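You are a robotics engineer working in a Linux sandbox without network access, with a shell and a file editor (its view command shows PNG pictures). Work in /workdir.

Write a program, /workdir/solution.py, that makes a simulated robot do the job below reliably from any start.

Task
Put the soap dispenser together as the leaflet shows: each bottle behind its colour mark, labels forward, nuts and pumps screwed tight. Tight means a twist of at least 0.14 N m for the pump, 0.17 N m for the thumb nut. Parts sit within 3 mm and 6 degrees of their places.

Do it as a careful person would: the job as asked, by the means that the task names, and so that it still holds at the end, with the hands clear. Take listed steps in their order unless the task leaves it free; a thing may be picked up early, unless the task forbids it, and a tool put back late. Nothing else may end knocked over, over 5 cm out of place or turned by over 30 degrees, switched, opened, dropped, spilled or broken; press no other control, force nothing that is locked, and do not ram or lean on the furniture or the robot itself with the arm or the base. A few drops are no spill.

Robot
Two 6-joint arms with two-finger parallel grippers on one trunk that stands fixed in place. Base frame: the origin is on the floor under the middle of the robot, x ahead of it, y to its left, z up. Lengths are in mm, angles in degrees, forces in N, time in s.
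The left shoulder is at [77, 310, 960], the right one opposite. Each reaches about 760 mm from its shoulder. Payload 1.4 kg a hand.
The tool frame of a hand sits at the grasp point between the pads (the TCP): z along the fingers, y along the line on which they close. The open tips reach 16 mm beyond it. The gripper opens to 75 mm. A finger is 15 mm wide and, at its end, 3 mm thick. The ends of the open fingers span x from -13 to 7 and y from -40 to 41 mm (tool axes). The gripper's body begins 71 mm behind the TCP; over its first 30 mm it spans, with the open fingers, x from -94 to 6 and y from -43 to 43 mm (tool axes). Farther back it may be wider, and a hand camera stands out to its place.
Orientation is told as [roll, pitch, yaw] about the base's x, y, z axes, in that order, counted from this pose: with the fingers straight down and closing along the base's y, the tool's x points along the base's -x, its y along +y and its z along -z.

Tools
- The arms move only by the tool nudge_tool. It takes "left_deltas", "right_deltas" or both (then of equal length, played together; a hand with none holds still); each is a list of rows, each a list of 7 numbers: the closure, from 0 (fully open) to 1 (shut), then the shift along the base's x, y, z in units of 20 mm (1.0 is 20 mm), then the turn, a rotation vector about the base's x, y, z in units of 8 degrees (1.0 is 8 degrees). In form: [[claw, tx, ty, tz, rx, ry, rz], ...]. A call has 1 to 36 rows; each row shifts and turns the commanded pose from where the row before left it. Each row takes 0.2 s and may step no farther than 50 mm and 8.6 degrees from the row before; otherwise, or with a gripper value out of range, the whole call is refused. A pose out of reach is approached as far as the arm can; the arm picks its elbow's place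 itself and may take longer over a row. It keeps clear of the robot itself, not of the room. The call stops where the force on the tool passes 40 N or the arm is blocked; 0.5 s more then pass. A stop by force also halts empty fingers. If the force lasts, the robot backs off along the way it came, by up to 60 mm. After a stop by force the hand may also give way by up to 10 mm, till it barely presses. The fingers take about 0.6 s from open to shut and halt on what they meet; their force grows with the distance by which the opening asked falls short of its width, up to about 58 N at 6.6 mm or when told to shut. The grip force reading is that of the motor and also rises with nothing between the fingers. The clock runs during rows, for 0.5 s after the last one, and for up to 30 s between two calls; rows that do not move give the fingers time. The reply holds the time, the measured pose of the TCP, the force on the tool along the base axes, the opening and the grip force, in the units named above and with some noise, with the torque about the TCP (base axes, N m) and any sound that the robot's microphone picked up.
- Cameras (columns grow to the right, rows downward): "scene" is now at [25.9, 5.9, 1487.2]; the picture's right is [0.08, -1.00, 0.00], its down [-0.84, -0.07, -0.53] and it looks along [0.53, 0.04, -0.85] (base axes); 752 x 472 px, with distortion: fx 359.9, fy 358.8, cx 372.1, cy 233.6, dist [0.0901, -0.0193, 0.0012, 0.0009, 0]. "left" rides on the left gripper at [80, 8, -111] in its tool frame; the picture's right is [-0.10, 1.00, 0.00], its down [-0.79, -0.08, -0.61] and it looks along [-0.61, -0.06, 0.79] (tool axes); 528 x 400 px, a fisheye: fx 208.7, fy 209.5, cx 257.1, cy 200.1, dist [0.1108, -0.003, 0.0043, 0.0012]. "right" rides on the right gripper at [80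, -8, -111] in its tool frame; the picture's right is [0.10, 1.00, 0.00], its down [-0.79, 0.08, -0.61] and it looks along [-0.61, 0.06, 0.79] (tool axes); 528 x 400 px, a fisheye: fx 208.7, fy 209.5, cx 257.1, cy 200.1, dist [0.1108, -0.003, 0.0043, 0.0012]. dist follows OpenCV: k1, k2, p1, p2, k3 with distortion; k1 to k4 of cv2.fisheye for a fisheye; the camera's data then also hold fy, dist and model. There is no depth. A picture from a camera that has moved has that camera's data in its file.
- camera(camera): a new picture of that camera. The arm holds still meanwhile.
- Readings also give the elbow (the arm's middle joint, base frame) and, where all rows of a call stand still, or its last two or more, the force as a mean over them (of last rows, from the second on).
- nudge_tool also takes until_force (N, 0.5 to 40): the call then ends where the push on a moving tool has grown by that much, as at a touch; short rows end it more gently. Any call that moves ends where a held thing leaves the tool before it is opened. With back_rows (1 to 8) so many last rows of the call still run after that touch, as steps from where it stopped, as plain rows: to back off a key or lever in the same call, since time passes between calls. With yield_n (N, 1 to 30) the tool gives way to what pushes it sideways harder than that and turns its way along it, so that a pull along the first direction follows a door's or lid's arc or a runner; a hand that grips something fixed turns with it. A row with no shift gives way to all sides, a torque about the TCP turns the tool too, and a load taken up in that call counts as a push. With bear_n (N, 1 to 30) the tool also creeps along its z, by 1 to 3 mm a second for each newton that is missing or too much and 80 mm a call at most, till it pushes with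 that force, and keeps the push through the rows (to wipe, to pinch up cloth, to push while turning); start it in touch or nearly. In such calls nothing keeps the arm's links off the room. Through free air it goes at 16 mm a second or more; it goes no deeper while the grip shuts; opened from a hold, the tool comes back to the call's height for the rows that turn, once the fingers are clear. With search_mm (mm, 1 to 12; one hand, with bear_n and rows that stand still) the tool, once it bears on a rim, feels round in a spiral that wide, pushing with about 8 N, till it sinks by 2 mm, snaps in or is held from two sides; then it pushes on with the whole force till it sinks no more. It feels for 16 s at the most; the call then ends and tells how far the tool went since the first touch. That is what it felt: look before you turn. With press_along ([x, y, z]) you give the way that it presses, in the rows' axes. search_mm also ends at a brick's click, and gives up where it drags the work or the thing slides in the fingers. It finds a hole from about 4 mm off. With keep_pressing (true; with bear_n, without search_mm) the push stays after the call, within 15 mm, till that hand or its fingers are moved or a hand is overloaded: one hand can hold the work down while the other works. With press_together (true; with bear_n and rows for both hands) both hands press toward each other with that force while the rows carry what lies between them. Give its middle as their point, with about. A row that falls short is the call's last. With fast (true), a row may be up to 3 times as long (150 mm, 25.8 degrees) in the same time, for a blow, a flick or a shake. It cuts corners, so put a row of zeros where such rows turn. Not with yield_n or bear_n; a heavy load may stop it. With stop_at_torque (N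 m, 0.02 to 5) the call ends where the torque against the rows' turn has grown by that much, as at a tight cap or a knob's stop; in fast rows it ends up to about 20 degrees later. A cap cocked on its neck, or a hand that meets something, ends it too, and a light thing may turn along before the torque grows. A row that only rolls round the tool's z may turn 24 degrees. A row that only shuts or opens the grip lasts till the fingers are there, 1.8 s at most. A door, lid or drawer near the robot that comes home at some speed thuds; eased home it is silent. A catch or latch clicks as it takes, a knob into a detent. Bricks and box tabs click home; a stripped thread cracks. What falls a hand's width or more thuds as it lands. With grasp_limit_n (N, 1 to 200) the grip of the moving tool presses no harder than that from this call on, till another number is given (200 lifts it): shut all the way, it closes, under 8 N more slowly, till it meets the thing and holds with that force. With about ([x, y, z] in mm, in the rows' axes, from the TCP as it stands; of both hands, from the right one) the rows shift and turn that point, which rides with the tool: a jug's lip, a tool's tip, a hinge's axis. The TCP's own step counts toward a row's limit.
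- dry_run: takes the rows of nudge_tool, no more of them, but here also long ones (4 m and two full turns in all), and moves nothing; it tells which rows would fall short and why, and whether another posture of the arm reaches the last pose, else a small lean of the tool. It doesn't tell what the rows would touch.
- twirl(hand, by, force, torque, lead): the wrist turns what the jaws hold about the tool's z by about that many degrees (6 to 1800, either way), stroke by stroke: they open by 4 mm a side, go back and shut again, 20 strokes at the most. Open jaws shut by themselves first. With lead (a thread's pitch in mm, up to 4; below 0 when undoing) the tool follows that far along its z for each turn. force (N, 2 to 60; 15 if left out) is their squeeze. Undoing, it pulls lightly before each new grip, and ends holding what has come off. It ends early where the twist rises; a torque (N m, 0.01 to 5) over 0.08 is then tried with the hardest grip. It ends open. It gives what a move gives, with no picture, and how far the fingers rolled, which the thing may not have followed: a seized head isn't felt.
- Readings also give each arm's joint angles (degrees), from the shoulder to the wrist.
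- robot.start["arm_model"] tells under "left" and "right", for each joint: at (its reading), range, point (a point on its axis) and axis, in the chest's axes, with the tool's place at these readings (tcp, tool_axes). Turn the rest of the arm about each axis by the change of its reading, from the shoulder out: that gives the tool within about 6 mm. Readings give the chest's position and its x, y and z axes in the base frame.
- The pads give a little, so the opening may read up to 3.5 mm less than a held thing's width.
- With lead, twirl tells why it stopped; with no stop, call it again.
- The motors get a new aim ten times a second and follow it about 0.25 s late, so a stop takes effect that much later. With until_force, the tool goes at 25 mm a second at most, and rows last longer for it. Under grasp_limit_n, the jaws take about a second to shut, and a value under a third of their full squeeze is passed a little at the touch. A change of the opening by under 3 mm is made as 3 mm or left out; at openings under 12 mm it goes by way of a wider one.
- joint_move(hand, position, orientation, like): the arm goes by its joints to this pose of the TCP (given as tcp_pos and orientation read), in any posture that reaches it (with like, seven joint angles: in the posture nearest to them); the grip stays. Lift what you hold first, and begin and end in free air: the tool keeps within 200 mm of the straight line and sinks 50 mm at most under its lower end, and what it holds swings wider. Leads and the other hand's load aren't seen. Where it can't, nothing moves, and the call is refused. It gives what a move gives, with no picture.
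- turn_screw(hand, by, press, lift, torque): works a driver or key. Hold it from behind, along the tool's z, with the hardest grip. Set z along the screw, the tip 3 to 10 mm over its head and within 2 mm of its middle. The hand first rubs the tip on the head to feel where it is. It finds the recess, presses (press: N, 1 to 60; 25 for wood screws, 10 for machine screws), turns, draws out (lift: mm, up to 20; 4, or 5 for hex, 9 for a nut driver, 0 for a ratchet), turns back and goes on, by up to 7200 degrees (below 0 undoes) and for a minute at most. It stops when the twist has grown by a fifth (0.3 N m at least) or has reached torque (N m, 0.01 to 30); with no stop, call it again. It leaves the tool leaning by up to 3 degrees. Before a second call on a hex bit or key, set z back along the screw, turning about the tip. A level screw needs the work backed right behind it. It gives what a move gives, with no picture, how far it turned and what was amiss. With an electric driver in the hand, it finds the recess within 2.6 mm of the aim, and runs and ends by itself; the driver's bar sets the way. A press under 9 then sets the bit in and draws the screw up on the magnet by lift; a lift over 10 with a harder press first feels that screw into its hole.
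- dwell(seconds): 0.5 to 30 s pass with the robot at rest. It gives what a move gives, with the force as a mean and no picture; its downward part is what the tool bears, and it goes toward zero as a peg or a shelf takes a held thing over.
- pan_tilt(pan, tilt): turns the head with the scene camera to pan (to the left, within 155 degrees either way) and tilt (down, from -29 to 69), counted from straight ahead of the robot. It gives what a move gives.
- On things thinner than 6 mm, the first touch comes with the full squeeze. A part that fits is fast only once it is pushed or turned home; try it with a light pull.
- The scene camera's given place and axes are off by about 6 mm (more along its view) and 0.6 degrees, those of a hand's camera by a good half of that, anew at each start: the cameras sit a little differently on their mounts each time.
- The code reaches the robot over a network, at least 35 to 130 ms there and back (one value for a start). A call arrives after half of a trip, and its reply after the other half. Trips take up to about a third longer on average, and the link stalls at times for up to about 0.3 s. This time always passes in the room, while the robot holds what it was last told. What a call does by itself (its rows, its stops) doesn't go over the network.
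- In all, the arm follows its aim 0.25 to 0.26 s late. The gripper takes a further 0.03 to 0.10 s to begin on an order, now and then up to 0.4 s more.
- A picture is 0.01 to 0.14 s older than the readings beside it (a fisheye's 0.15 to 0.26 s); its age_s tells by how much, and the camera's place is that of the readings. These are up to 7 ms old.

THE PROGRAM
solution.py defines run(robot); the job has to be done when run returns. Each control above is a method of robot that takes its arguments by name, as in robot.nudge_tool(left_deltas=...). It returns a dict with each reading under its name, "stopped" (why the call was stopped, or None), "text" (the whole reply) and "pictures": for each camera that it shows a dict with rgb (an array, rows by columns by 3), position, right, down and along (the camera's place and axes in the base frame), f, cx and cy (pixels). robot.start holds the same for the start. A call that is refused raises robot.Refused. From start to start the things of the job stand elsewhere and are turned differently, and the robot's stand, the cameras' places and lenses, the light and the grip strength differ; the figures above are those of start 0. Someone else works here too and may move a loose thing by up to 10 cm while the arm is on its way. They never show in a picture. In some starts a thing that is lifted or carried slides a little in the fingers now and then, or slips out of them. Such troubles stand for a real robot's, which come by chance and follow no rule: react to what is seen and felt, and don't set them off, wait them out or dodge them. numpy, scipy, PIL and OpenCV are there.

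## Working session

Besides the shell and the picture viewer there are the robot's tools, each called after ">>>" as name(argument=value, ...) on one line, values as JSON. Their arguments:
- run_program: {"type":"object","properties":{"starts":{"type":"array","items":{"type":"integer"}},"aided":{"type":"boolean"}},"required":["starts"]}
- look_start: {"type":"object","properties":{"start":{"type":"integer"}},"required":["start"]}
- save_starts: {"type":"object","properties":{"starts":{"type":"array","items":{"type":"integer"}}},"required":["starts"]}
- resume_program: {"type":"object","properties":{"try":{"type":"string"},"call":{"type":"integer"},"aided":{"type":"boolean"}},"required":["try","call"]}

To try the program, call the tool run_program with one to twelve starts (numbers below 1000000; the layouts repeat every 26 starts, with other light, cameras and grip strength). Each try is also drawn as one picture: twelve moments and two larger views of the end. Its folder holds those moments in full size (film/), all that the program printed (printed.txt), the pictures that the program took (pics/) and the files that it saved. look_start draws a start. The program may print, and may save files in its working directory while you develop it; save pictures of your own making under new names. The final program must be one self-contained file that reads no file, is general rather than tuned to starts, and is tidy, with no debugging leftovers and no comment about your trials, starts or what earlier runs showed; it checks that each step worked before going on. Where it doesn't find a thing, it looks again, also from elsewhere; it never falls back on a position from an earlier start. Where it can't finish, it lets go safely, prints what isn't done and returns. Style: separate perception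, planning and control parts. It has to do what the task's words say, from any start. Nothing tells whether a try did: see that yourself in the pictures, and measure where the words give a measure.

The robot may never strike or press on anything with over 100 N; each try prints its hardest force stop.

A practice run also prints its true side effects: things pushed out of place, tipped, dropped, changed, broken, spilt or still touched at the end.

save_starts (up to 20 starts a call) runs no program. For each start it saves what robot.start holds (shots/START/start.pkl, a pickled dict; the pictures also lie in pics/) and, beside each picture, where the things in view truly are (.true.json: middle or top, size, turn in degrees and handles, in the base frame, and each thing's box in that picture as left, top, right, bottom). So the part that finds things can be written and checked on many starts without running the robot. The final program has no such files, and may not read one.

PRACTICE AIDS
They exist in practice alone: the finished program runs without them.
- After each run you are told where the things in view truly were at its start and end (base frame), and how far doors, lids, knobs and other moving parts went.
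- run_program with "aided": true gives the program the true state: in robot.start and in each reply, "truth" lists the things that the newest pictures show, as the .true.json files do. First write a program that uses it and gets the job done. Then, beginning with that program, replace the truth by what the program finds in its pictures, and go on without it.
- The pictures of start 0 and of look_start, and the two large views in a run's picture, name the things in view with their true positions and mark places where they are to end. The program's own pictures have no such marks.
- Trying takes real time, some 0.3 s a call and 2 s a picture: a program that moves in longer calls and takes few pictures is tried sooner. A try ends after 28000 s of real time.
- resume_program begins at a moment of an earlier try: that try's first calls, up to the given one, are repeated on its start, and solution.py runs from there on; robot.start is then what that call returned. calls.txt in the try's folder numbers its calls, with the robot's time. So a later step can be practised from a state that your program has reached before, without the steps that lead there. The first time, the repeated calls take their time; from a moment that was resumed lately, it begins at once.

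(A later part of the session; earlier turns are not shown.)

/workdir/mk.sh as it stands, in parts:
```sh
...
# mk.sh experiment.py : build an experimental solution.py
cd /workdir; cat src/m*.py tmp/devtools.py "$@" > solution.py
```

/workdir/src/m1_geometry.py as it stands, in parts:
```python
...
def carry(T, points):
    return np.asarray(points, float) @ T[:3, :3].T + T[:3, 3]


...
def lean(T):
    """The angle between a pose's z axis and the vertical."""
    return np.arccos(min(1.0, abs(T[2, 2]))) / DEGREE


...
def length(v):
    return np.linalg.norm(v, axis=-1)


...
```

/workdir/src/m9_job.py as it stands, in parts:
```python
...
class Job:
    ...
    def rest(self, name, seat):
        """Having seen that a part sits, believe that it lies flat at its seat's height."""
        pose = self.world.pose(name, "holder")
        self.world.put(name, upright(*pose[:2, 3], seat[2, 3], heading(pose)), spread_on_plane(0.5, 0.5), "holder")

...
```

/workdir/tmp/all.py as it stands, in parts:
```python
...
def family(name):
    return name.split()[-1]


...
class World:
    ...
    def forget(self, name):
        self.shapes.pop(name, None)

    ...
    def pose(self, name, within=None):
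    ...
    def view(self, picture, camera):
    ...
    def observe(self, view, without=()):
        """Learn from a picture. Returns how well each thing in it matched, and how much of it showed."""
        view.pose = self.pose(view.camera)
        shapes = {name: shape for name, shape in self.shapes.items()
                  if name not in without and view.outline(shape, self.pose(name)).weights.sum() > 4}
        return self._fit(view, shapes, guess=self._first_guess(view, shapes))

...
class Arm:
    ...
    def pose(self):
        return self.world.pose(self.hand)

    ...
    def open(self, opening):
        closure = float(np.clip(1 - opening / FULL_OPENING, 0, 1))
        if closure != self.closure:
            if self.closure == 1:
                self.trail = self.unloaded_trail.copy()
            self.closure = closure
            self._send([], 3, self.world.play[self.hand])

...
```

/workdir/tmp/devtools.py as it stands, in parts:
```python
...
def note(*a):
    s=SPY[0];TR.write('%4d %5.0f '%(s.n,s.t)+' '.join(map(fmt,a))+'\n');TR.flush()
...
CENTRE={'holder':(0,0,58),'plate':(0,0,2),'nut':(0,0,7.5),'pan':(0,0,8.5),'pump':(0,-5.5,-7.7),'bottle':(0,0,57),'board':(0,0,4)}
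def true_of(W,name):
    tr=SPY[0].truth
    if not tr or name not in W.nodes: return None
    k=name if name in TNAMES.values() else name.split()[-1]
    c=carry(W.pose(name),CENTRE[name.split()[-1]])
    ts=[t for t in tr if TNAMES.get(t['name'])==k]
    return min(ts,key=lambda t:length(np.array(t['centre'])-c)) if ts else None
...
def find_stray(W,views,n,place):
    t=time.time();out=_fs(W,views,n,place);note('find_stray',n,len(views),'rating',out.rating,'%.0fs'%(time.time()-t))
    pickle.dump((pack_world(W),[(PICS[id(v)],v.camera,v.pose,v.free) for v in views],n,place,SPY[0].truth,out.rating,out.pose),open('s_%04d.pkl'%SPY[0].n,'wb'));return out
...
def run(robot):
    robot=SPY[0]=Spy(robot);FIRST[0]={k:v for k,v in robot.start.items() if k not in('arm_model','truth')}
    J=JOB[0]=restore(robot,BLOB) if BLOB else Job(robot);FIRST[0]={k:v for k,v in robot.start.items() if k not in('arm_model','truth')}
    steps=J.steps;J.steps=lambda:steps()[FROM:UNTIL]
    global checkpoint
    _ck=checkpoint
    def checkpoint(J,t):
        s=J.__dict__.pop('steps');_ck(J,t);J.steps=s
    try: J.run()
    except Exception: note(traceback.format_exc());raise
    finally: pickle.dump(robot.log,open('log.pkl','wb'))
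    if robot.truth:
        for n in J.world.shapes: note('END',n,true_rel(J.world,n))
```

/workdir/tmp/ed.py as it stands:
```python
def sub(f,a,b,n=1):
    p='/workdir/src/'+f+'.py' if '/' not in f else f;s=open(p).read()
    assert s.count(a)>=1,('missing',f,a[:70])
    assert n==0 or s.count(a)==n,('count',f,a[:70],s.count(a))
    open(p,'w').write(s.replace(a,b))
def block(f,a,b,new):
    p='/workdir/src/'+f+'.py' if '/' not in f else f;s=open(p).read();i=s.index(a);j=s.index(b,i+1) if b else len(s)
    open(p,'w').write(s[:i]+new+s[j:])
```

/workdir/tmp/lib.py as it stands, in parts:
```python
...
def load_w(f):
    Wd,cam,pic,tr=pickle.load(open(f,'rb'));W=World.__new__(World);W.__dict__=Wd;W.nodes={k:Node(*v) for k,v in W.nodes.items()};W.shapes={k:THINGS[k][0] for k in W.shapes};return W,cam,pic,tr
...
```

>>> run_program(starts=[26,27,28,29,30,31,32,33], aided=true)

```text
start 26: the program crashed; ended at 0 s after 0 calls; force stops 0; side effects: none; picture: runs/032_start26/film.png
truly, at the start (base frame, mm): dispenser holder middle [467.0, 77.0, 798.0], turned -64.0 degrees; shampoo refill bottle middle [546.0, 324.0, 806.0], turned -30.0 degrees; conditioner refill bottle middle [487.0, 420.0, 806.0], turned -119.0 degrees; body wash refill bottle middle [456.0, 303.0, 806.0], turned -143.0 degrees; lock plate middle [414.0, -154.0, 763.0], turned 6.0 degrees; drip pan middle [357.0, 403.0, 757.0], turned -83.0 degrees; pump middle [558.0, -134.0, 813.0], turned -84.0 degrees; pump middle [565.0, -204.0, 813.0], turned -84.0 degrees; pump middle [572.0, -274.0, 813.0], turned -84.0 degrees; thumb nut middle [373.0, -269.0, 756.0], turned -166.0 degrees; thumb nut middle [473.0, -277.0, 756.0], turned -61.0 degrees; note block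 middle [308.0, 585.0, 780.0], turned -86.0 degrees; bottle board middle [449.0, 390.0, 744.0], turned -83.0 degrees; steel cup middle [308.0, 680.0, 777.0], turned -90.0 degrees; green caddy middle [485.0, 630.0, 772.0], turned -90.0 degrees; pump board middle [456.0, -215.0, 780.0], turned -84.0 degrees
truly, at the end (base frame, mm): dispenser holder middle [467.0, 77.0, 798.0], turned -64.0 degrees; shampoo refill bottle middle [546.0, 324.0, 806.0], turned -30.0 degrees; conditioner refill bottle middle [487.0, 420.0, 806.0], turned -119.0 degrees; body wash refill bottle middle [456.0, 303.0, 806.0], turned -143.0 degrees; lock plate middle [414.0, -154.0, 763.0], turned 6.0 degrees; drip pan middle [357.0, 403.0, 757.0], turned -83.0 degrees; pump middle [558.0, -134.0, 813.0], turned -84.0 degrees; pump middle [565.0, -204.0, 813.0], turned -84.0 degrees; pump middle [572.0, -274.0, 813.0], turned -84.0 degrees; thumb nut middle [373.0, -269.0, 756.0], turned -166.0 degrees; thumb nut middle [473.0, -277.0, 756.0], turned -61.0 degrees; note block middle [308.0, 585.0, 780.0], turned -86.0 degrees; bottle board middle [449.0, 390.0, 744.0], turned -83.0 degrees; steel cup middle [308.0, 680.0, 777.0], turned -90.0 degrees; green caddy middle [485.0, 630.0, 772.0], turned -90.0 degrees; pump board middle [456.0, -215.0, 780.0], turned -84.0 degrees
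Traceback (most recent call last):
  File "solution.py", line 2651, in run
    try: J.run()
         ~~~~~^^
  File "solution.py", line 2186, in run
    while steps and self.attempt(*steps[0]):
                    ~~~~~~~~~~~~^^^^^^^^^^^
  File "solution.py", line 2592, in g
    if before: before(self,*a)
               ~~~~~~^^^^^^^^^
  File "solution.py", line 2621, in at_step
    LAST['focus']=a[0] if a else {'fit_plate':'plate','fit_pan':'pan'}.get(method.__name__,'holder');checkpoint(J,what);note('==',what)
                                                                                                     ~~~~~~~~~~^^^^^^^^
  File "solution.py", line 2650, in checkpoint
    s=J.__dict__.pop('steps');_ck(J,t);J.steps=s
                              ~~~^^^^^
  File "solution.py", line 2575, in checkpoint
    pickle.dump((pack_world(J.world),A,rest(J,('robot','world','watch','hands')),rest(J.watch,('robot','world','blanks')),rest(J.hands,('world','watch','arms')),FIRST[0],SPY[0].n),open('ck_%04d.pkl'%SPY[0].n,'wb'))
    ~~~~~~~~~~~^^^^^^^^^^^^^^^^^^^^^^^^^^^^^^^^^^^^^^^^^^^^^^^^^^^^^^^^^^^^^^^^^^^^^^^^^^^^^^^^^^^^^^^^^^^^^^^^^^^^^^^^^^^^^^^^^^^^^^^^^^^^^^^^^^^^^^^^^^^^^^^^^^^^^^^^^^^^^^^^^^^^^^^^^^^^^^^^^^^^^^^^^^^^^^^^^^^^^^^
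_pickle.PicklingError: Can't pickle <class '<run_path>.Kind'>: import of module '<run_path>' failed

start 27: the program crashed; ended at 0 s after 0 calls; force stops 0; side effects: none; picture: runs/032_start27/film.png
truly, at the start (base frame, mm): dispenser holder middle [429.0, 134.0, 798.0], turned -12.0 degrees; shampoo refill bottle middle [555.0, 401.0, 806.0], turned -81.0 degrees; conditioner refill bottle middle [479.0, 502.0, 806.0], turned -75.0 degrees; body wash refill bottle middle [444.0, 401.0, 806.0], turned -31.0 degrees; lock plate middle [413.0, -109.0, 763.0], turned 1.0 degrees; drip pan middle [351.0, 350.0, 757.0], turned 112.0 degrees; pump middle [559.0, -101.0, 813.0], turned -89.0 degrees; pump middle [560.0, -171.0, 813.0], turned -89.0 degrees; pump middle [561.0, -241.0, 813.0], turned -89.0 degrees; thumb nut middle [351.0, -220.0, 756.0], turned -89.0 degrees; thumb nut middle [480.0, -223.0, 756.0], turned 111.0 degrees; note block middle [308.0, 635.0, 780.0], turned -86.0 degrees; bottle board middle [443.0, 439.0, 744.0], turned -81.0 degrees; steel cup middle [308.0, 730.0, 777.0], turned -90.0 degrees; green caddy middle [485.0, 680.0, 772.0], turned -90.0 degrees; pump board middle [450.0, -173.0, 780.0], turned -89.0 degrees
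truly, at the end (base frame, mm): dispenser holder middle [429.0, 134.0, 798.0], turned -12.0 degrees; shampoo refill bottle middle [555.0, 401.0, 806.0], turned -81.0 degrees; conditioner refill bottle middle [479.0, 502.0, 806.0], turned -75.0 degrees; body wash refill bottle middle [444.0, 401.0, 806.0], turned -31.0 degrees; lock plate middle [413.0, -109.0, 763.0], turned 1.0 degrees; drip pan middle [351.0, 350.0, 757.0], turned 112.0 degrees; pump middle [559.0, -101.0, 813.0], turned -89.0 degrees; pump middle [560.0, -171.0, 813.0], turned -89.0 degrees; pump middle [561.0, -241.0, 813.0], turned -89.0 degrees; thumb nut middle [351.0, -220.0, 756.0], turned -89.0 degrees; thumb nut middle [480.0, -223.0, 756.0], turned 111.0 degrees; note block middle [308.0, 635.0, 780.0], turned -86.0 degrees; bottle board middle [443.0, 439.0, 744.0], turned -81.0 degrees; steel cup middle [308.0, 730.0, 777.0], turned -90.0 degrees; green caddy middle [485.0, 680.0, 772.0], turned -90.0 degrees; pump board middle [450.0, -173.0, 780.0], turned -89.0 degrees
Traceback (most recent call last):
  File "solution.py", line 2651, in run
    try: J.run()
         ~~~~~^^
  File "solution.py", line 2186, in run
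    while steps and self.attempt(*steps[0]):
                    ~~~~~~~~~~~~^^^^^^^^^^^
  File "solution.py", line 2592, in g
    if before: before(self,*a)
               ~~~~~~^^^^^^^^^
  File "solution.py", line 2621, in at_step
    LAST['focus']=a[0] if a else {'fit_plate':'plate','fit_pan':'pan'}.get(method.__name__,'holder');checkpoint(J,what);note('==',what)
                                                                                                     ~~~~~~~~~~^^^^^^^^
  File "solution.py", line 2650, in checkpoint
    s=J.__dict__.pop('steps');_ck(J,t);J.steps=s
                              ~~~^^^^^
  File "solution.py", line 2575, in checkpoint
    pickle.dump((pack_world(J.world),A,rest(J,('robot','world','watch','hands')),rest(J.watch,('robot','world','blanks')),rest(J.hands,('world','watch','arms')),FIRST[0],SPY[0].n),open('ck_%04d.pkl'%SPY[0].n,'wb'))
    ~~~~~~~~~~~^^^^^^^^^^^^^^^^^^^^^^^^^^^^^^^^^^^^^^^^^^^^^^^^^^^^^^^^^^^^^^^^^^^^^^^^^^^^^^^^^^^^^^^^^^^^^^^^^^^^^^^^^^^^^^^^^^^^^^^^^^^^^^^^^^^^^^^^^^^^^^^^^^^^^^^^^^^^^^^^^^^^^^^^^^^^^^^^^^^^^^^^^^^^^^^^^^^^^^^
_pickle.PicklingError: Can't pickle <class '<run_path>.Kind'>: import of module '<run_path>' failed

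start 28: the program crashed; ended at 0 s after 0 calls; force stops 0; side effects: none; picture: runs/032_start28/film.png
truly, at the start (base frame, mm): dispenser holder middle [488.0, 132.0, 798.0], turned -49.0 degrees; shampoo refill bottle middle [555.0, 378.0, 806.0], turned -90.0 degrees; conditioner refill bottle middle [510.0, 488.0, 806.0], turned -90.0 degrees; body wash refill bottle middle [450.0, 378.0, 806.0], turned -90.0 degrees; lock plate middle [403.0, -86.0, 763.0], turned 2.0 degrees; drip pan middle [341.0, 449.0, 757.0], turned -52.0 degrees; pump middle [549.0, -77.0, 813.0], turned -88.0 degrees; pump middle [551.0, -147.0, 813.0], turned -88.0 degrees; pump middle [553.0, -217.0, 813.0], turned -88.0 degrees; thumb nut middle [342.0, -198.0, 756.0], turned -88.0 degrees; thumb nut middle [448.0, -180.0, 756.0], turned -81.0 degrees; note block middle [308.0, 635.0, 780.0], turned -86.0 degrees; bottle board middle [450.0, 433.0, 744.0], turned -90.0 degrees; steel cup middle [308.0, 730.0, 777.0], turned -90.0 degrees; green caddy middle [485.0, 680.0, 772.0], turned -90.0 degrees; pump board middle [441.0, -150.0, 780.0], turned -88.0 degrees
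truly, at the end (base frame, mm): dispenser holder middle [488.0, 132.0, 798.0], turned -49.0 degrees; shampoo refill bottle middle [555.0, 378.0, 806.0], turned -90.0 degrees; conditioner refill bottle middle [510.0, 488.0, 806.0], turned -90.0 degrees; body wash refill bottle middle [450.0, 378.0, 806.0], turned -90.0 degrees; lock plate middle [403.0, -86.0, 763.0], turned 2.0 degrees; drip pan middle [341.0, 449.0, 757.0], turned -52.0 degrees; pump middle [549.0, -77.0, 813.0], turned -88.0 degrees; pump middle [551.0, -147.0, 813.0], turned -88.0 degrees; pump middle [553.0, -217.0, 813.0], turned -88.0 degrees; thumb nut middle [342.0, -198.0, 756.0], turned -88.0 degrees; thumb nut middle [448.0, -180.0, 756.0], turned -81.0 degrees; note block middle [308.0, 635.0, 780.0], turned -86.0 degrees; bottle board middle [450.0, 433.0, 744.0], turned -90.0 degrees; steel cup middle [308.0, 730.0, 777.0], turned -90.0 degrees; green caddy middle [485.0, 680.0, 772.0], turned -90.0 degrees; pump board middle [441.0, -150.0, 780.0], turned -88.0 degrees
Traceback (most recent call last):
  File "solution.py", line 2651, in run
    try: J.run()
         ~~~~~^^
  File "solution.py", line 2186, in run
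    while steps and self.attempt(*steps[0]):
                    ~~~~~~~~~~~~^^^^^^^^^^^
  File "solution.py", line 2592, in g
    if before: before(self,*a)
               ~~~~~~^^^^^^^^^
  File "solution.py", line 2621, in at_step
    LAST['focus']=a[0] if a else {'fit_plate':'plate','fit_pan':'pan'}.get(method.__name__,'holder');checkpoint(J,what);note('==',what)
                                                                                                     ~~~~~~~~~~^^^^^^^^
  File "solution.py", line 2650, in checkpoint
    s=J.__dict__.pop('steps');_ck(J,t);J.steps=s
                              ~~~^^^^^
  File "solution.py", line 2575, in checkpoint
    pickle.dump((pack_world(J.world),A,rest(J,('robot','world','watch','hands')),rest(J.watch,('robot','world','blanks')),rest(J.hands,('world','watch','arms')),FIRST[0],SPY[0].n),open('ck_%04d.pkl'%SPY[0].n,'wb'))
    ~~~~~~~~~~~^^^^^^^^^^^^^^^^^^^^^^^^^^^^^^^^^^^^^^^^^^^^^^^^^^^^^^^^^^^^^^^^^^^^^^^^^^^^^^^^^^^^^^^^^^^^^^^^^^^^^^^^^^^^^^^^^^^^^^^^^^^^^^^^^^^^^^^^^^^^^^^^^^^^^^^^^^^^^^^^^^^^^^^^^^^^^^^^^^^^^^^^^^^^^^^^^^^^^^^
_pickle.PicklingError: Can't pickle <class '<run_path>.Kind'>: import of module '<run_path>' failed

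start 29: the program crashed; ended at 0 s after 0 calls; force stops 0; side effects: none; picture: runs/032_start29/film.png
truly, at the start (base frame, mm): dispenser holder middle [370.0, 115.0, 798.0], turned 10.0 degrees; shampoo refill bottle middle [492.0, 391.0, 806.0], turned -98.0 degrees; conditioner refill bottle middle [463.0, 507.0, 806.0], turned -98.0 degrees; body wash refill bottle middle [388.0, 406.0, 806.0], turned -98.0 degrees; lock plate middle [375.0, -52.0, 763.0], turned -6.0 degrees; drip pan middle [302.0, 558.0, 757.0], turned -25.0 degrees; pump middle [520.0, -62.0, 813.0], turned -96.0 degrees; pump middle [513.0, -131.0, 813.0], turned -96.0 degrees; pump middle [506.0, -201.0, 813.0], turned -96.0 degrees; thumb nut middle [319.0, -176.0, 756.0], turned 133.0 degrees; thumb nut middle [431.0, -182.0, 756.0], turned -138.0 degrees; bottle board middle [396.0, 461.0, 744.0], turned -98.0 degrees; note block middle [258.0, 685.0, 780.0], turned -86.0 degrees; steel cup middle [258.0, 780.0, 777.0], turned -90.0 degrees; green caddy middle [435.0, 730.0, 772.0], turned -90.0 degrees; pump board middle [404.0, -120.0, 780.0], turned -96.0 degrees
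truly, at the end (base frame, mm): dispenser holder middle [370.0, 115.0, 798.0], turned 10.0 degrees; shampoo refill bottle middle [492.0, 391.0, 806.0], turned -98.0 degrees; conditioner refill bottle middle [463.0, 507.0, 806.0], turned -98.0 degrees; body wash refill bottle middle [388.0, 406.0, 806.0], turned -98.0 degrees; lock plate middle [375.0, -52.0, 763.0], turned -6.0 degrees; drip pan middle [302.0, 558.0, 757.0], turned -25.0 degrees; pump middle [520.0, -62.0, 813.0], turned -96.0 degrees; pump middle [513.0, -131.0, 813.0], turned -96.0 degrees; pump middle [506.0, -201.0, 813.0], turned -96.0 degrees; thumb nut middle [319.0, -176.0, 756.0], turned 133.0 degrees; thumb nut middle [431.0, -182.0, 756.0], turned -138.0 degrees; bottle board middle [396.0, 461.0, 744.0], turned -98.0 degrees; note block middle [258.0, 685.0, 780.0], turned -86.0 degrees; steel cup middle [258.0, 780.0, 777.0], turned -90.0 degrees; green caddy middle [435.0, 730.0, 772.0], turned -90.0 degrees; pump board middle [404.0, -120.0, 780.0], turned -96.0 degrees
Traceback (most recent call last):
  File "solution.py", line 2651, in run
    try: J.run()
         ~~~~~^^
  File "solution.py", line 2186, in run
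    while steps and self.attempt(*steps[0]):
                    ~~~~~~~~~~~~^^^^^^^^^^^
  File "solution.py", line 2592, in g
    if before: before(self,*a)
               ~~~~~~^^^^^^^^^
  File "solution.py", line 2621, in at_step
    LAST['focus']=a[0] if a else {'fit_plate':'plate','fit_pan':'pan'}.get(method.__name__,'holder');checkpoint(J,what);note('==',what)
                                                                                                     ~~~~~~~~~~^^^^^^^^
  File "solution.py", line 2650, in checkpoint
    s=J.__dict__.pop('steps');_ck(J,t);J.steps=s
                              ~~~^^^^^
  File "solution.py", line 2575, in checkpoint
    pickle.dump((pack_world(J.world),A,rest(J,('robot','world','watch','hands')),rest(J.watch,('robot','world','blanks')),rest(J.hands,('world','watch','arms')),FIRST[0],SPY[0].n),open('ck_%04d.pkl'%SPY[0].n,'wb'))
    ~~~~~~~~~~~^^^^^^^^^^^^^^^^^^^^^^^^^^^^^^^^^^^^^^^^^^^^^^^^^^^^^^^^^^^^^^^^^^^^^^^^^^^^^^^^^^^^^^^^^^^^^^^^^^^^^^^^^^^^^^^^^^^^^^^^^^^^^^^^^^^^^^^^^^^^^^^^^^^^^^^^^^^^^^^^^^^^^^^^^^^^^^^^^^^^^^^^^^^^^^^^^^^^^^^
_pickle.PicklingError: Can't pickle <class '<run_path>.Kind'>: import of module '<run_path>' failed

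start 30: the program crashed; ended at 0 s after 0 calls; force stops 0; side effects: none; picture: runs/032_start30/film.png
truly, at the start (base frame, mm): dispenser holder middle [488.0, 77.0, 798.0], turned 103.0 degrees; shampoo refill bottle middle [554.0, 325.0, 806.0], turned -91.0 degrees; conditioner refill bottle middle [512.0, 436.0, 806.0], turned -91.0 degrees; body wash refill bottle middle [449.0, 327.0, 806.0], turned -91.0 degrees; lock plate middle [429.0, -131.0, 763.0], turned -2.0 degrees; drip pan middle [341.0, 308.0, 757.0], turned -125.0 degrees; pump middle [575.0, -131.0, 813.0], turned -92.0 degrees; pump middle [572.0, -201.0, 813.0], turned -92.0 degrees; pump middle [570.0, -271.0, 813.0], turned -92.0 degrees; thumb nut middle [361.0, -239.0, 756.0], turned -92.0 degrees; thumb nut middle [459.0, -224.0, 756.0], turned -137.0 degrees; note block middle [308.0, 585.0, 780.0], turned -86.0 degrees; bottle board middle [451.0, 382.0, 744.0], turned -91.0 degrees; steel cup middle [308.0, 680.0, 777.0], turned -90.0 degrees; green caddy middle [485.0, 630.0, 772.0], turned -90.0 degrees; pump board middle [463.0, -197.0, 780.0], turned -92.0 degrees
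truly, at the end (base frame, mm): dispenser holder middle [488.0, 77.0, 798.0], turned 103.0 degrees; shampoo refill bottle middle [554.0, 325.0, 806.0], turned -91.0 degrees; conditioner refill bottle middle [512.0, 436.0, 806.0], turned -91.0 degrees; body wash refill bottle middle [449.0, 327.0, 806.0], turned -91.0 degrees; lock plate middle [429.0, -131.0, 763.0], turned -2.0 degrees; drip pan middle [341.0, 308.0, 757.0], turned -125.0 degrees; pump middle [575.0, -131.0, 813.0], turned -92.0 degrees; pump middle [572.0, -201.0, 813.0], turned -92.0 degrees; pump middle [570.0, -271.0, 813.0], turned -92.0 degrees; thumb nut middle [361.0, -239.0, 756.0], turned -92.0 degrees; thumb nut middle [459.0, -224.0, 756.0], turned -137.0 degrees; note block middle [308.0, 585.0, 780.0], turned -86.0 degrees; bottle board middle [451.0, 382.0, 744.0], turned -91.0 degrees; steel cup middle [308.0, 680.0, 777.0], turned -90.0 degrees; green caddy middle [485.0, 630.0, 772.0], turned -90.0 degrees; pump board middle [463.0, -197.0, 780.0], turned -92.0 degrees
Traceback (most recent call last):
  File "solution.py", line 2651, in run
    try: J.run()
         ~~~~~^^
  File "solution.py", line 2186, in run
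    while steps and self.attempt(*steps[0]):
                    ~~~~~~~~~~~~^^^^^^^^^^^
  File "solution.py", line 2592, in g
    if before: before(self,*a)
               ~~~~~~^^^^^^^^^
  File "solution.py", line 2621, in at_step
    LAST['focus']=a[0] if a else {'fit_plate':'plate','fit_pan':'pan'}.get(method.__name__,'holder');checkpoint(J,what);note('==',what)
                                                                                                     ~~~~~~~~~~^^^^^^^^
  File "solution.py", line 2650, in checkpoint
    s=J.__dict__.pop('steps');_ck(J,t);J.steps=s
                              ~~~^^^^^
  File "solution.py", line 2575, in checkpoint
    pickle.dump((pack_world(J.world),A,rest(J,('robot','world','watch','hands')),rest(J.watch,('robot','world','blanks')),rest(J.hands,('world','watch','arms')),FIRST[0],SPY[0].n),open('ck_%04d.pkl'%SPY[0].n,'wb'))
    ~~~~~~~~~~~^^^^^^^^^^^^^^^^^^^^^^^^^^^^^^^^^^^^^^^^^^^^^^^^^^^^^^^^^^^^^^^^^^^^^^^^^^^^^^^^^^^^^^^^^^^^^^^^^^^^^^^^^^^^^^^^^^^^^^^^^^^^^^^^^^^^^^^^^^^^^^^^^^^^^^^^^^^^^^^^^^^^^^^^^^^^^^^^^^^^^^^^^^^^^^^^^^^^^^^
_pickle.PicklingError: Can't pickle <class '<run_path>.Kind'>: import of module '<run_path>' failed

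start 31: the program crashed; ended at 0 s after 0 calls; force stops 0; side effects: none; picture: runs/032_start31/film.png
truly, at the start (base frame, mm): dispenser holder middle [374.0, 150.0, 798.0], turned 18.0 degrees; shampoo refill bottle middle [505.0, 444.0, 806.0], turned -87.0 degrees; conditioner refill bottle middle [452.0, 530.0, 806.0], turned -151.0 degrees; body wash refill bottle middle [405.0, 422.0, 806.0], turned -152.0 degrees; lock plate middle [355.0, -71.0, 763.0], turned 1.0 degrees; drip pan middle [290.0, 454.0, 757.0], turned 67.0 degrees; pump middle [500.0, -64.0, 813.0], turned -89.0 degrees; pump middle [501.0, -134.0, 813.0], turned -89.0 degrees; pump middle [503.0, -204.0, 813.0], turned -89.0 degrees; thumb nut middle [293.0, -182.0, 756.0], turned -89.0 degrees; thumb nut middle [393.0, -189.0, 756.0], turned 67.0 degrees; note block middle [258.0, 685.0, 780.0], turned -86.0 degrees; bottle board middle [397.0, 493.0, 744.0], turned -87.0 degrees; steel cup middle [258.0, 780.0, 777.0], turned -90.0 degrees; green caddy middle [435.0, 730.0, 772.0], turned -90.0 degrees; pump board middle [392.0, -135.0, 780.0], turned -89.0 degrees
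truly, at the end (base frame, mm): dispenser holder middle [374.0, 150.0, 798.0], turned 18.0 degrees; shampoo refill bottle middle [505.0, 444.0, 806.0], turned -87.0 degrees; conditioner refill bottle middle [452.0, 530.0, 806.0], turned -151.0 degrees; body wash refill bottle middle [405.0, 422.0, 806.0], turned -152.0 degrees; lock plate middle [355.0, -71.0, 763.0], turned 1.0 degrees; drip pan middle [290.0, 454.0, 757.0], turned 67.0 degrees; pump middle [500.0, -64.0, 813.0], turned -89.0 degrees; pump middle [501.0, -134.0, 813.0], turned -89.0 degrees; pump middle [503.0, -204.0, 813.0], turned -89.0 degrees; thumb nut middle [293.0, -182.0, 756.0], turned -89.0 degrees; thumb nut middle [393.0, -189.0, 756.0], turned 67.0 degrees; note block middle [258.0, 685.0, 780.0], turned -86.0 degrees; bottle board middle [397.0, 493.0, 744.0], turned -87.0 degrees; steel cup middle [258.0, 780.0, 777.0], turned -90.0 degrees; green caddy middle [435.0, 730.0, 772.0], turned -90.0 degrees; pump board middle [392.0, -135.0, 780.0], turned -89.0 degrees
Traceback (most recent call last):
  File "solution.py", line 2651, in run
    try: J.run()
         ~~~~~^^
  File "solution.py", line 2186, in run
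    while steps and self.attempt(*steps[0]):
                    ~~~~~~~~~~~~^^^^^^^^^^^
  File "solution.py", line 2592, in g
    if before: before(self,*a)
               ~~~~~~^^^^^^^^^
  File "solution.py", line 2621, in at_step
    LAST['focus']=a[0] if a else {'fit_plate':'plate','fit_pan':'pan'}.get(method.__name__,'holder');checkpoint(J,what);note('==',what)
                                                                                                     ~~~~~~~~~~^^^^^^^^
  File "solution.py", line 2650, in checkpoint
    s=J.__dict__.pop('steps');_ck(J,t);J.steps=s
                              ~~~^^^^^
  File "solution.py", line 2575, in checkpoint
    pickle.dump((pack_world(J.world),A,rest(J,('robot','world','watch','hands')),rest(J.watch,('robot','world','blanks')),rest(J.hands,('world','watch','arms')),FIRST[0],SPY[0].n),open('ck_%04d.pkl'%SPY[0].n,'wb'))
    ~~~~~~~~~~~^^^^^^^^^^^^^^^^^^^^^^^^^^^^^^^^^^^^^^^^^^^^^^^^^^^^^^^^^^^^^^^^^^^^^^^^^^^^^^^^^^^^^^^^^^^^^^^^^^^^^^^^^^^^^^^^^^^^^^^^^^^^^^^^^^^^^^^^^^^^^^^^^^^^^^^^^^^^^^^^^^^^^^^^^^^^^^^^^^^^^^^^^^^^^^^^^^^^^^^
_pickle.PicklingError: Can't pickle <class '<run_path>.Kind'>: import of module '<run_path>' failed

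start 32: the program crashed; ended at 0 s after 0 calls; force stops 0; side effects: none; picture: runs/032_start32/film.png
truly, at the start (base frame, mm): dispenser holder middle [444.0, 137.0, 798.0], turned 175.0 degrees; shampoo refill bottle middle [487.0, 295.0, 806.0], turned -91.0 degrees; conditioner refill bottle middle [445.0, 406.0, 806.0], turned -91.0 degrees; body wash refill bottle middle [382.0, 297.0, 806.0], turned -91.0 degrees; lock plate middle [362.0, -69.0, 763.0], turned 5.0 degrees; drip pan middle [293.0, 418.0, 757.0], turned -89.0 degrees; pump middle [507.0, -53.0, 813.0], turned -85.0 degrees; pump middle [513.0, -122.0, 813.0], turned -85.0 degrees; pump middle [518.0, -192.0, 813.0], turned -85.0 degrees; thumb nut middle [344.0, -194.0, 756.0], turned -162.0 degrees; thumb nut middle [387.0, -178.0, 756.0], turned -85.0 degrees; bottle board middle [383.0, 352.0, 744.0], turned -91.0 degrees; pump board middle [404.0, -131.0, 780.0], turned -85.0 degrees; leaflet middle [728.0, 148.0, 873.0], turned -79.0 degrees; note block middle [258.0, 585.0, 780.0], turned -86.0 degrees
truly, at the end (base frame, mm): dispenser holder middle [444.0, 137.0, 798.0], turned 175.0 degrees; shampoo refill bottle middle [487.0, 295.0, 806.0], turned -91.0 degrees; conditioner refill bottle middle [445.0, 406.0, 806.0], turned -91.0 degrees; body wash refill bottle middle [382.0, 297.0, 806.0], turned -91.0 degrees; lock plate middle [362.0, -69.0, 763.0], turned 5.0 degrees; drip pan middle [293.0, 418.0, 757.0], turned -89.0 degrees; pump middle [507.0, -53.0, 813.0], turned -85.0 degrees; pump middle [513.0, -122.0, 813.0], turned -85.0 degrees; pump middle [518.0, -192.0, 813.0], turned -85.0 degrees; thumb nut middle [344.0, -194.0, 756.0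], turned -162.0 degrees; thumb nut middle [387.0, -178.0, 756.0], turned -85.0 degrees; bottle board middle [383.0, 352.0, 744.0], turned -91.0 degrees; pump board middle [404.0, -131.0, 780.0], turned -85.0 degrees; leaflet middle [728.0, 148.0, 873.0], turned -79.0 degrees; note block middle [258.0, 585.0, 780.0], turned -86.0 degrees
Traceback (most recent call last):
  File "solution.py", line 2651, in run
    try: J.run()
         ~~~~~^^
  File "solution.py", line 2186, in run
    while steps and self.attempt(*steps[0]):
                    ~~~~~~~~~~~~^^^^^^^^^^^
  File "solution.py", line 2592, in g
    if before: before(self,*a)
               ~~~~~~^^^^^^^^^
  File "solution.py", line 2621, in at_step
    LAST['focus']=a[0] if a else {'fit_plate':'plate','fit_pan':'pan'}.get(method.__name__,'holder');checkpoint(J,what);note('==',what)
                                                                                                     ~~~~~~~~~~^^^^^^^^
  File "solution.py", line 2650, in checkpoint
    s=J.__dict__.pop('steps');_ck(J,t);J.steps=s
                              ~~~^^^^^
  File "solution.py", line 2575, in checkpoint
    pickle.dump((pack_world(J.world),A,rest(J,('robot','world','watch','hands')),rest(J.watch,('robot','world','blanks')),rest(J.hands,('world','watch','arms')),FIRST[0],SPY[0].n),open('ck_%04d.pkl'%SPY[0].n,'wb'))
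    ~~~~~~~~~~~^^^^^^^^^^^^^^^^^^^^^^^^^^^^^^^^^^^^^^^^^^^^^^^^^^^^^^^^^^^^^^^^^^^^^^^^^^^^^^^^^^^^^^^^^^^^^^^^^^^^^^^^^^^^^^^^^^^^^^^^^^^^^^^^^^^^^^^^^^^^^^^^^^^^^^^^^^^^^^^^^^^^^^^^^^^^^^^^^^^^^^^^^^^^^^^^^^^^^^^
_pickle.PicklingError: Can't pickle <class '<run_path>.Kind'>: import of module '<run_path>' failed

start 33: the program crashed; ended at 0 s after 0 calls; force stops 0; side effects: none; picture: runs/032_start33/film.png
truly, at the start (base frame, mm): dispenser holder middle [399.0, 183.0, 798.0], turned -159.0 degrees; shampoo refill bottle middle [497.0, 408.0, 806.0], turned -85.0 degrees; conditioner refill bottle middle [437.0, 484.0, 806.0], turned 108.0 degrees; body wash refill bottle middle [392.0, 399.0, 806.0], turned -85.0 degrees; lock plate middle [369.0, -52.0, 763.0], turned -3.0 degrees; drip pan middle [358.0, 559.0, 757.0], turned 10.0 degrees; pump middle [514.0, -56.0, 813.0], turned -93.0 degrees; pump middle [510.0, -125.0, 813.0], turned -93.0 degrees; pump middle [506.0, -195.0, 813.0], turned -93.0 degrees; thumb nut middle [298.0, -158.0, 756.0], turned -93.0 degrees; thumb nut middle [383.0, -145.0, 756.0], turned -27.0 degrees; bottle board middle [388.0, 454.0, 744.0], turned -85.0 degrees; pump board middle [401.0, -119.0, 780.0], turned -93.0 degrees; leaflet middle [728.0, 236.0, 873.0], turned -92.0 degrees
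truly, at the end (base frame, mm): dispenser holder middle [399.0, 183.0, 798.0], turned -159.0 degrees; shampoo refill bottle middle [497.0, 408.0, 806.0], turned -85.0 degrees; conditioner refill bottle middle [437.0, 484.0, 806.0], turned 108.0 degrees; body wash refill bottle middle [392.0, 399.0, 806.0], turned -85.0 degrees; lock plate middle [369.0, -52.0, 763.0], turned -3.0 degrees; drip pan middle [358.0, 559.0, 757.0], turned 10.0 degrees; pump middle [514.0, -56.0, 813.0], turned -93.0 degrees; pump middle [510.0, -125.0, 813.0], turned -93.0 degrees; pump middle [506.0, -195.0, 813.0], turned -93.0 degrees; thumb nut middle [298.0, -158.0, 756.0], turned -93.0 degrees; thumb nut middle [383.0, -145.0, 756.0], turned -27.0 degrees; bottle board middle [388.0, 454.0, 744.0], turned -85.0 degrees; pump board middle [401.0, -119.0, 780.0], turned -93.0 degrees; leaflet middle [728.0, 236.0, 873.0], turned -92.0 degrees
Traceback (most recent call last):
  File "solution.py", line 2651, in run
    try: J.run()
         ~~~~~^^
  File "solution.py", line 2186, in run
    while steps and self.attempt(*steps[0]):
                    ~~~~~~~~~~~~^^^^^^^^^^^
  File "solution.py", line 2592, in g
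    if before: before(self,*a)
               ~~~~~~^^^^^^^^^
  File "solution.py", line 2621, in at_step
    LAST['focus']=a[0] if a else {'fit_plate':'plate','fit_pan':'pan'}.get(method.__name__,'holder');checkpoint(J,what);note('==',what)
                                                                                                     ~~~~~~~~~~^^^^^^^^
  File "solution.py", line 2650, in checkpoint
    s=J.__dict__.pop('steps');_ck(J,t);J.steps=s
                              ~~~^^^^^
  File "solution.py", line 2575, in checkpoint
    pickle.dump((pack_world(J.world),A,rest(J,('robot','world','watch','hands')),rest(J.watch,('robot','world','blanks')),rest(J.hands,('world','watch','arms')),FIRST[0],SPY[0].n),open('ck_%04d.pkl'%SPY[0].n,'wb'))
    ~~~~~~~~~~~^^^^^^^^^^^^^^^^^^^^^^^^^^^^^^^^^^^^^^^^^^^^^^^^^^^^^^^^^^^^^^^^^^^^^^^^^^^^^^^^^^^^^^^^^^^^^^^^^^^^^^^^^^^^^^^^^^^^^^^^^^^^^^^^^^^^^^^^^^^^^^^^^^^^^^^^^^^^^^^^^^^^^^^^^^^^^^^^^^^^^^^^^^^^^^^^^^^^^^^
_pickle.PicklingError: Can't pickle <class '<run_path>.Kind'>: import of module '<run_path>' failed
```

```bash
cd /workdir; cat > tmp/t1.py <<'E'
exec(open('/workdir/tmp/ed.py').read())
F='tmp/devtools.py'
sub(F,"rest(J.hands,('world','watch','arms'))","rest(J.hands,('world','watch','arms','kinds'))")
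sub(F,"except Exception: note(traceback.format_exc());raise","except Exception: note(traceback.format_exc());print('CRASH')")
E
python3 tmp/t1.py; cat > tmp/st0.py <<'E'
exec(open('/workdir/tmp/lib.py').read())
ims=[]
for run,n0,name in [('027_start41',94,'orange bottle'),('027_start46',72,'white bottle'),('027_start50',84,'white bottle'),('027_start51',100,'orange bottle'),('027_start40',128,'plate')][int(sys.argv[1])::2]:
    fs=[f for f in sorted(glob.glob(f'/workdir/runs/{run}/w_*.pkl')) if int(f[-8:-4])>n0][:7]
    views=[];seen_scene=0
    for f in fs:
        W,cam,pic,tr=load_w(f)
        if cam=='scene' and seen_scene: continue
        seen_scene|=cam=='scene'
        W.forget(name);v=W.view(pic,cam);W.observe(v)
        if all(length(v.pose[:3,3]-u.pose[:3,3])>40 for u in views): views.append(v)
    t,_=true_of(W,name,tr);views=views[:4]
    t0=time.time();r,pose=find_stray(W,views,name,np.array(t['centre'])+(40,-30,0))
    print(run,name,len(views),'%.0fs'%(time.time()-t0),'rating %.2f'%r,t['centre'],t['tilt'],pose is not None and (carry(pose,CENTRE[family(name)])-t['centre'],lean(pose)),flush=True)
E
export OMP_NUM_THREADS=1; python3 tmp/st0.py 0 > tmp/fa.txt 2>&1 & python3 tmp/st0.py 1 > tmp/fb.txt 2>&1; wait; cat tmp/fa.txt tmp/fb.txt
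```

```text
027_start41 orange bottle 4 13s rating 0.67 [408.0, 387.0, 773.0] 90 (array([-13.48,  -1.09,  -1.03]), np.float64(89.65267334486224))
027_start50 white bottle 3 15s rating 0.57 [677.0, 345.0, 770.0] 99 (array([-15.93,   4.39,   4.26]), np.float64(79.124396090671))
027_start40 plate 3 34s rating 0.68 [344.0, 97.0, 845.0] 0 (array([ 3.07, -4.49, -0.18]), np.float64(6.16827007774673))
027_start46 white bottle 3 15s rating 0.65 [503.0, 432.0, 773.0] 90 (array([-8.46, 11.21,  0.23]), np.float64(89.77259646695087))
027_start51 orange bottle 4 14s rating 0.62 [358.0, 294.0, 764.0] 90 (array([ 5.76,  0.88, -1.26]), np.float64(89.15694600238238))
```

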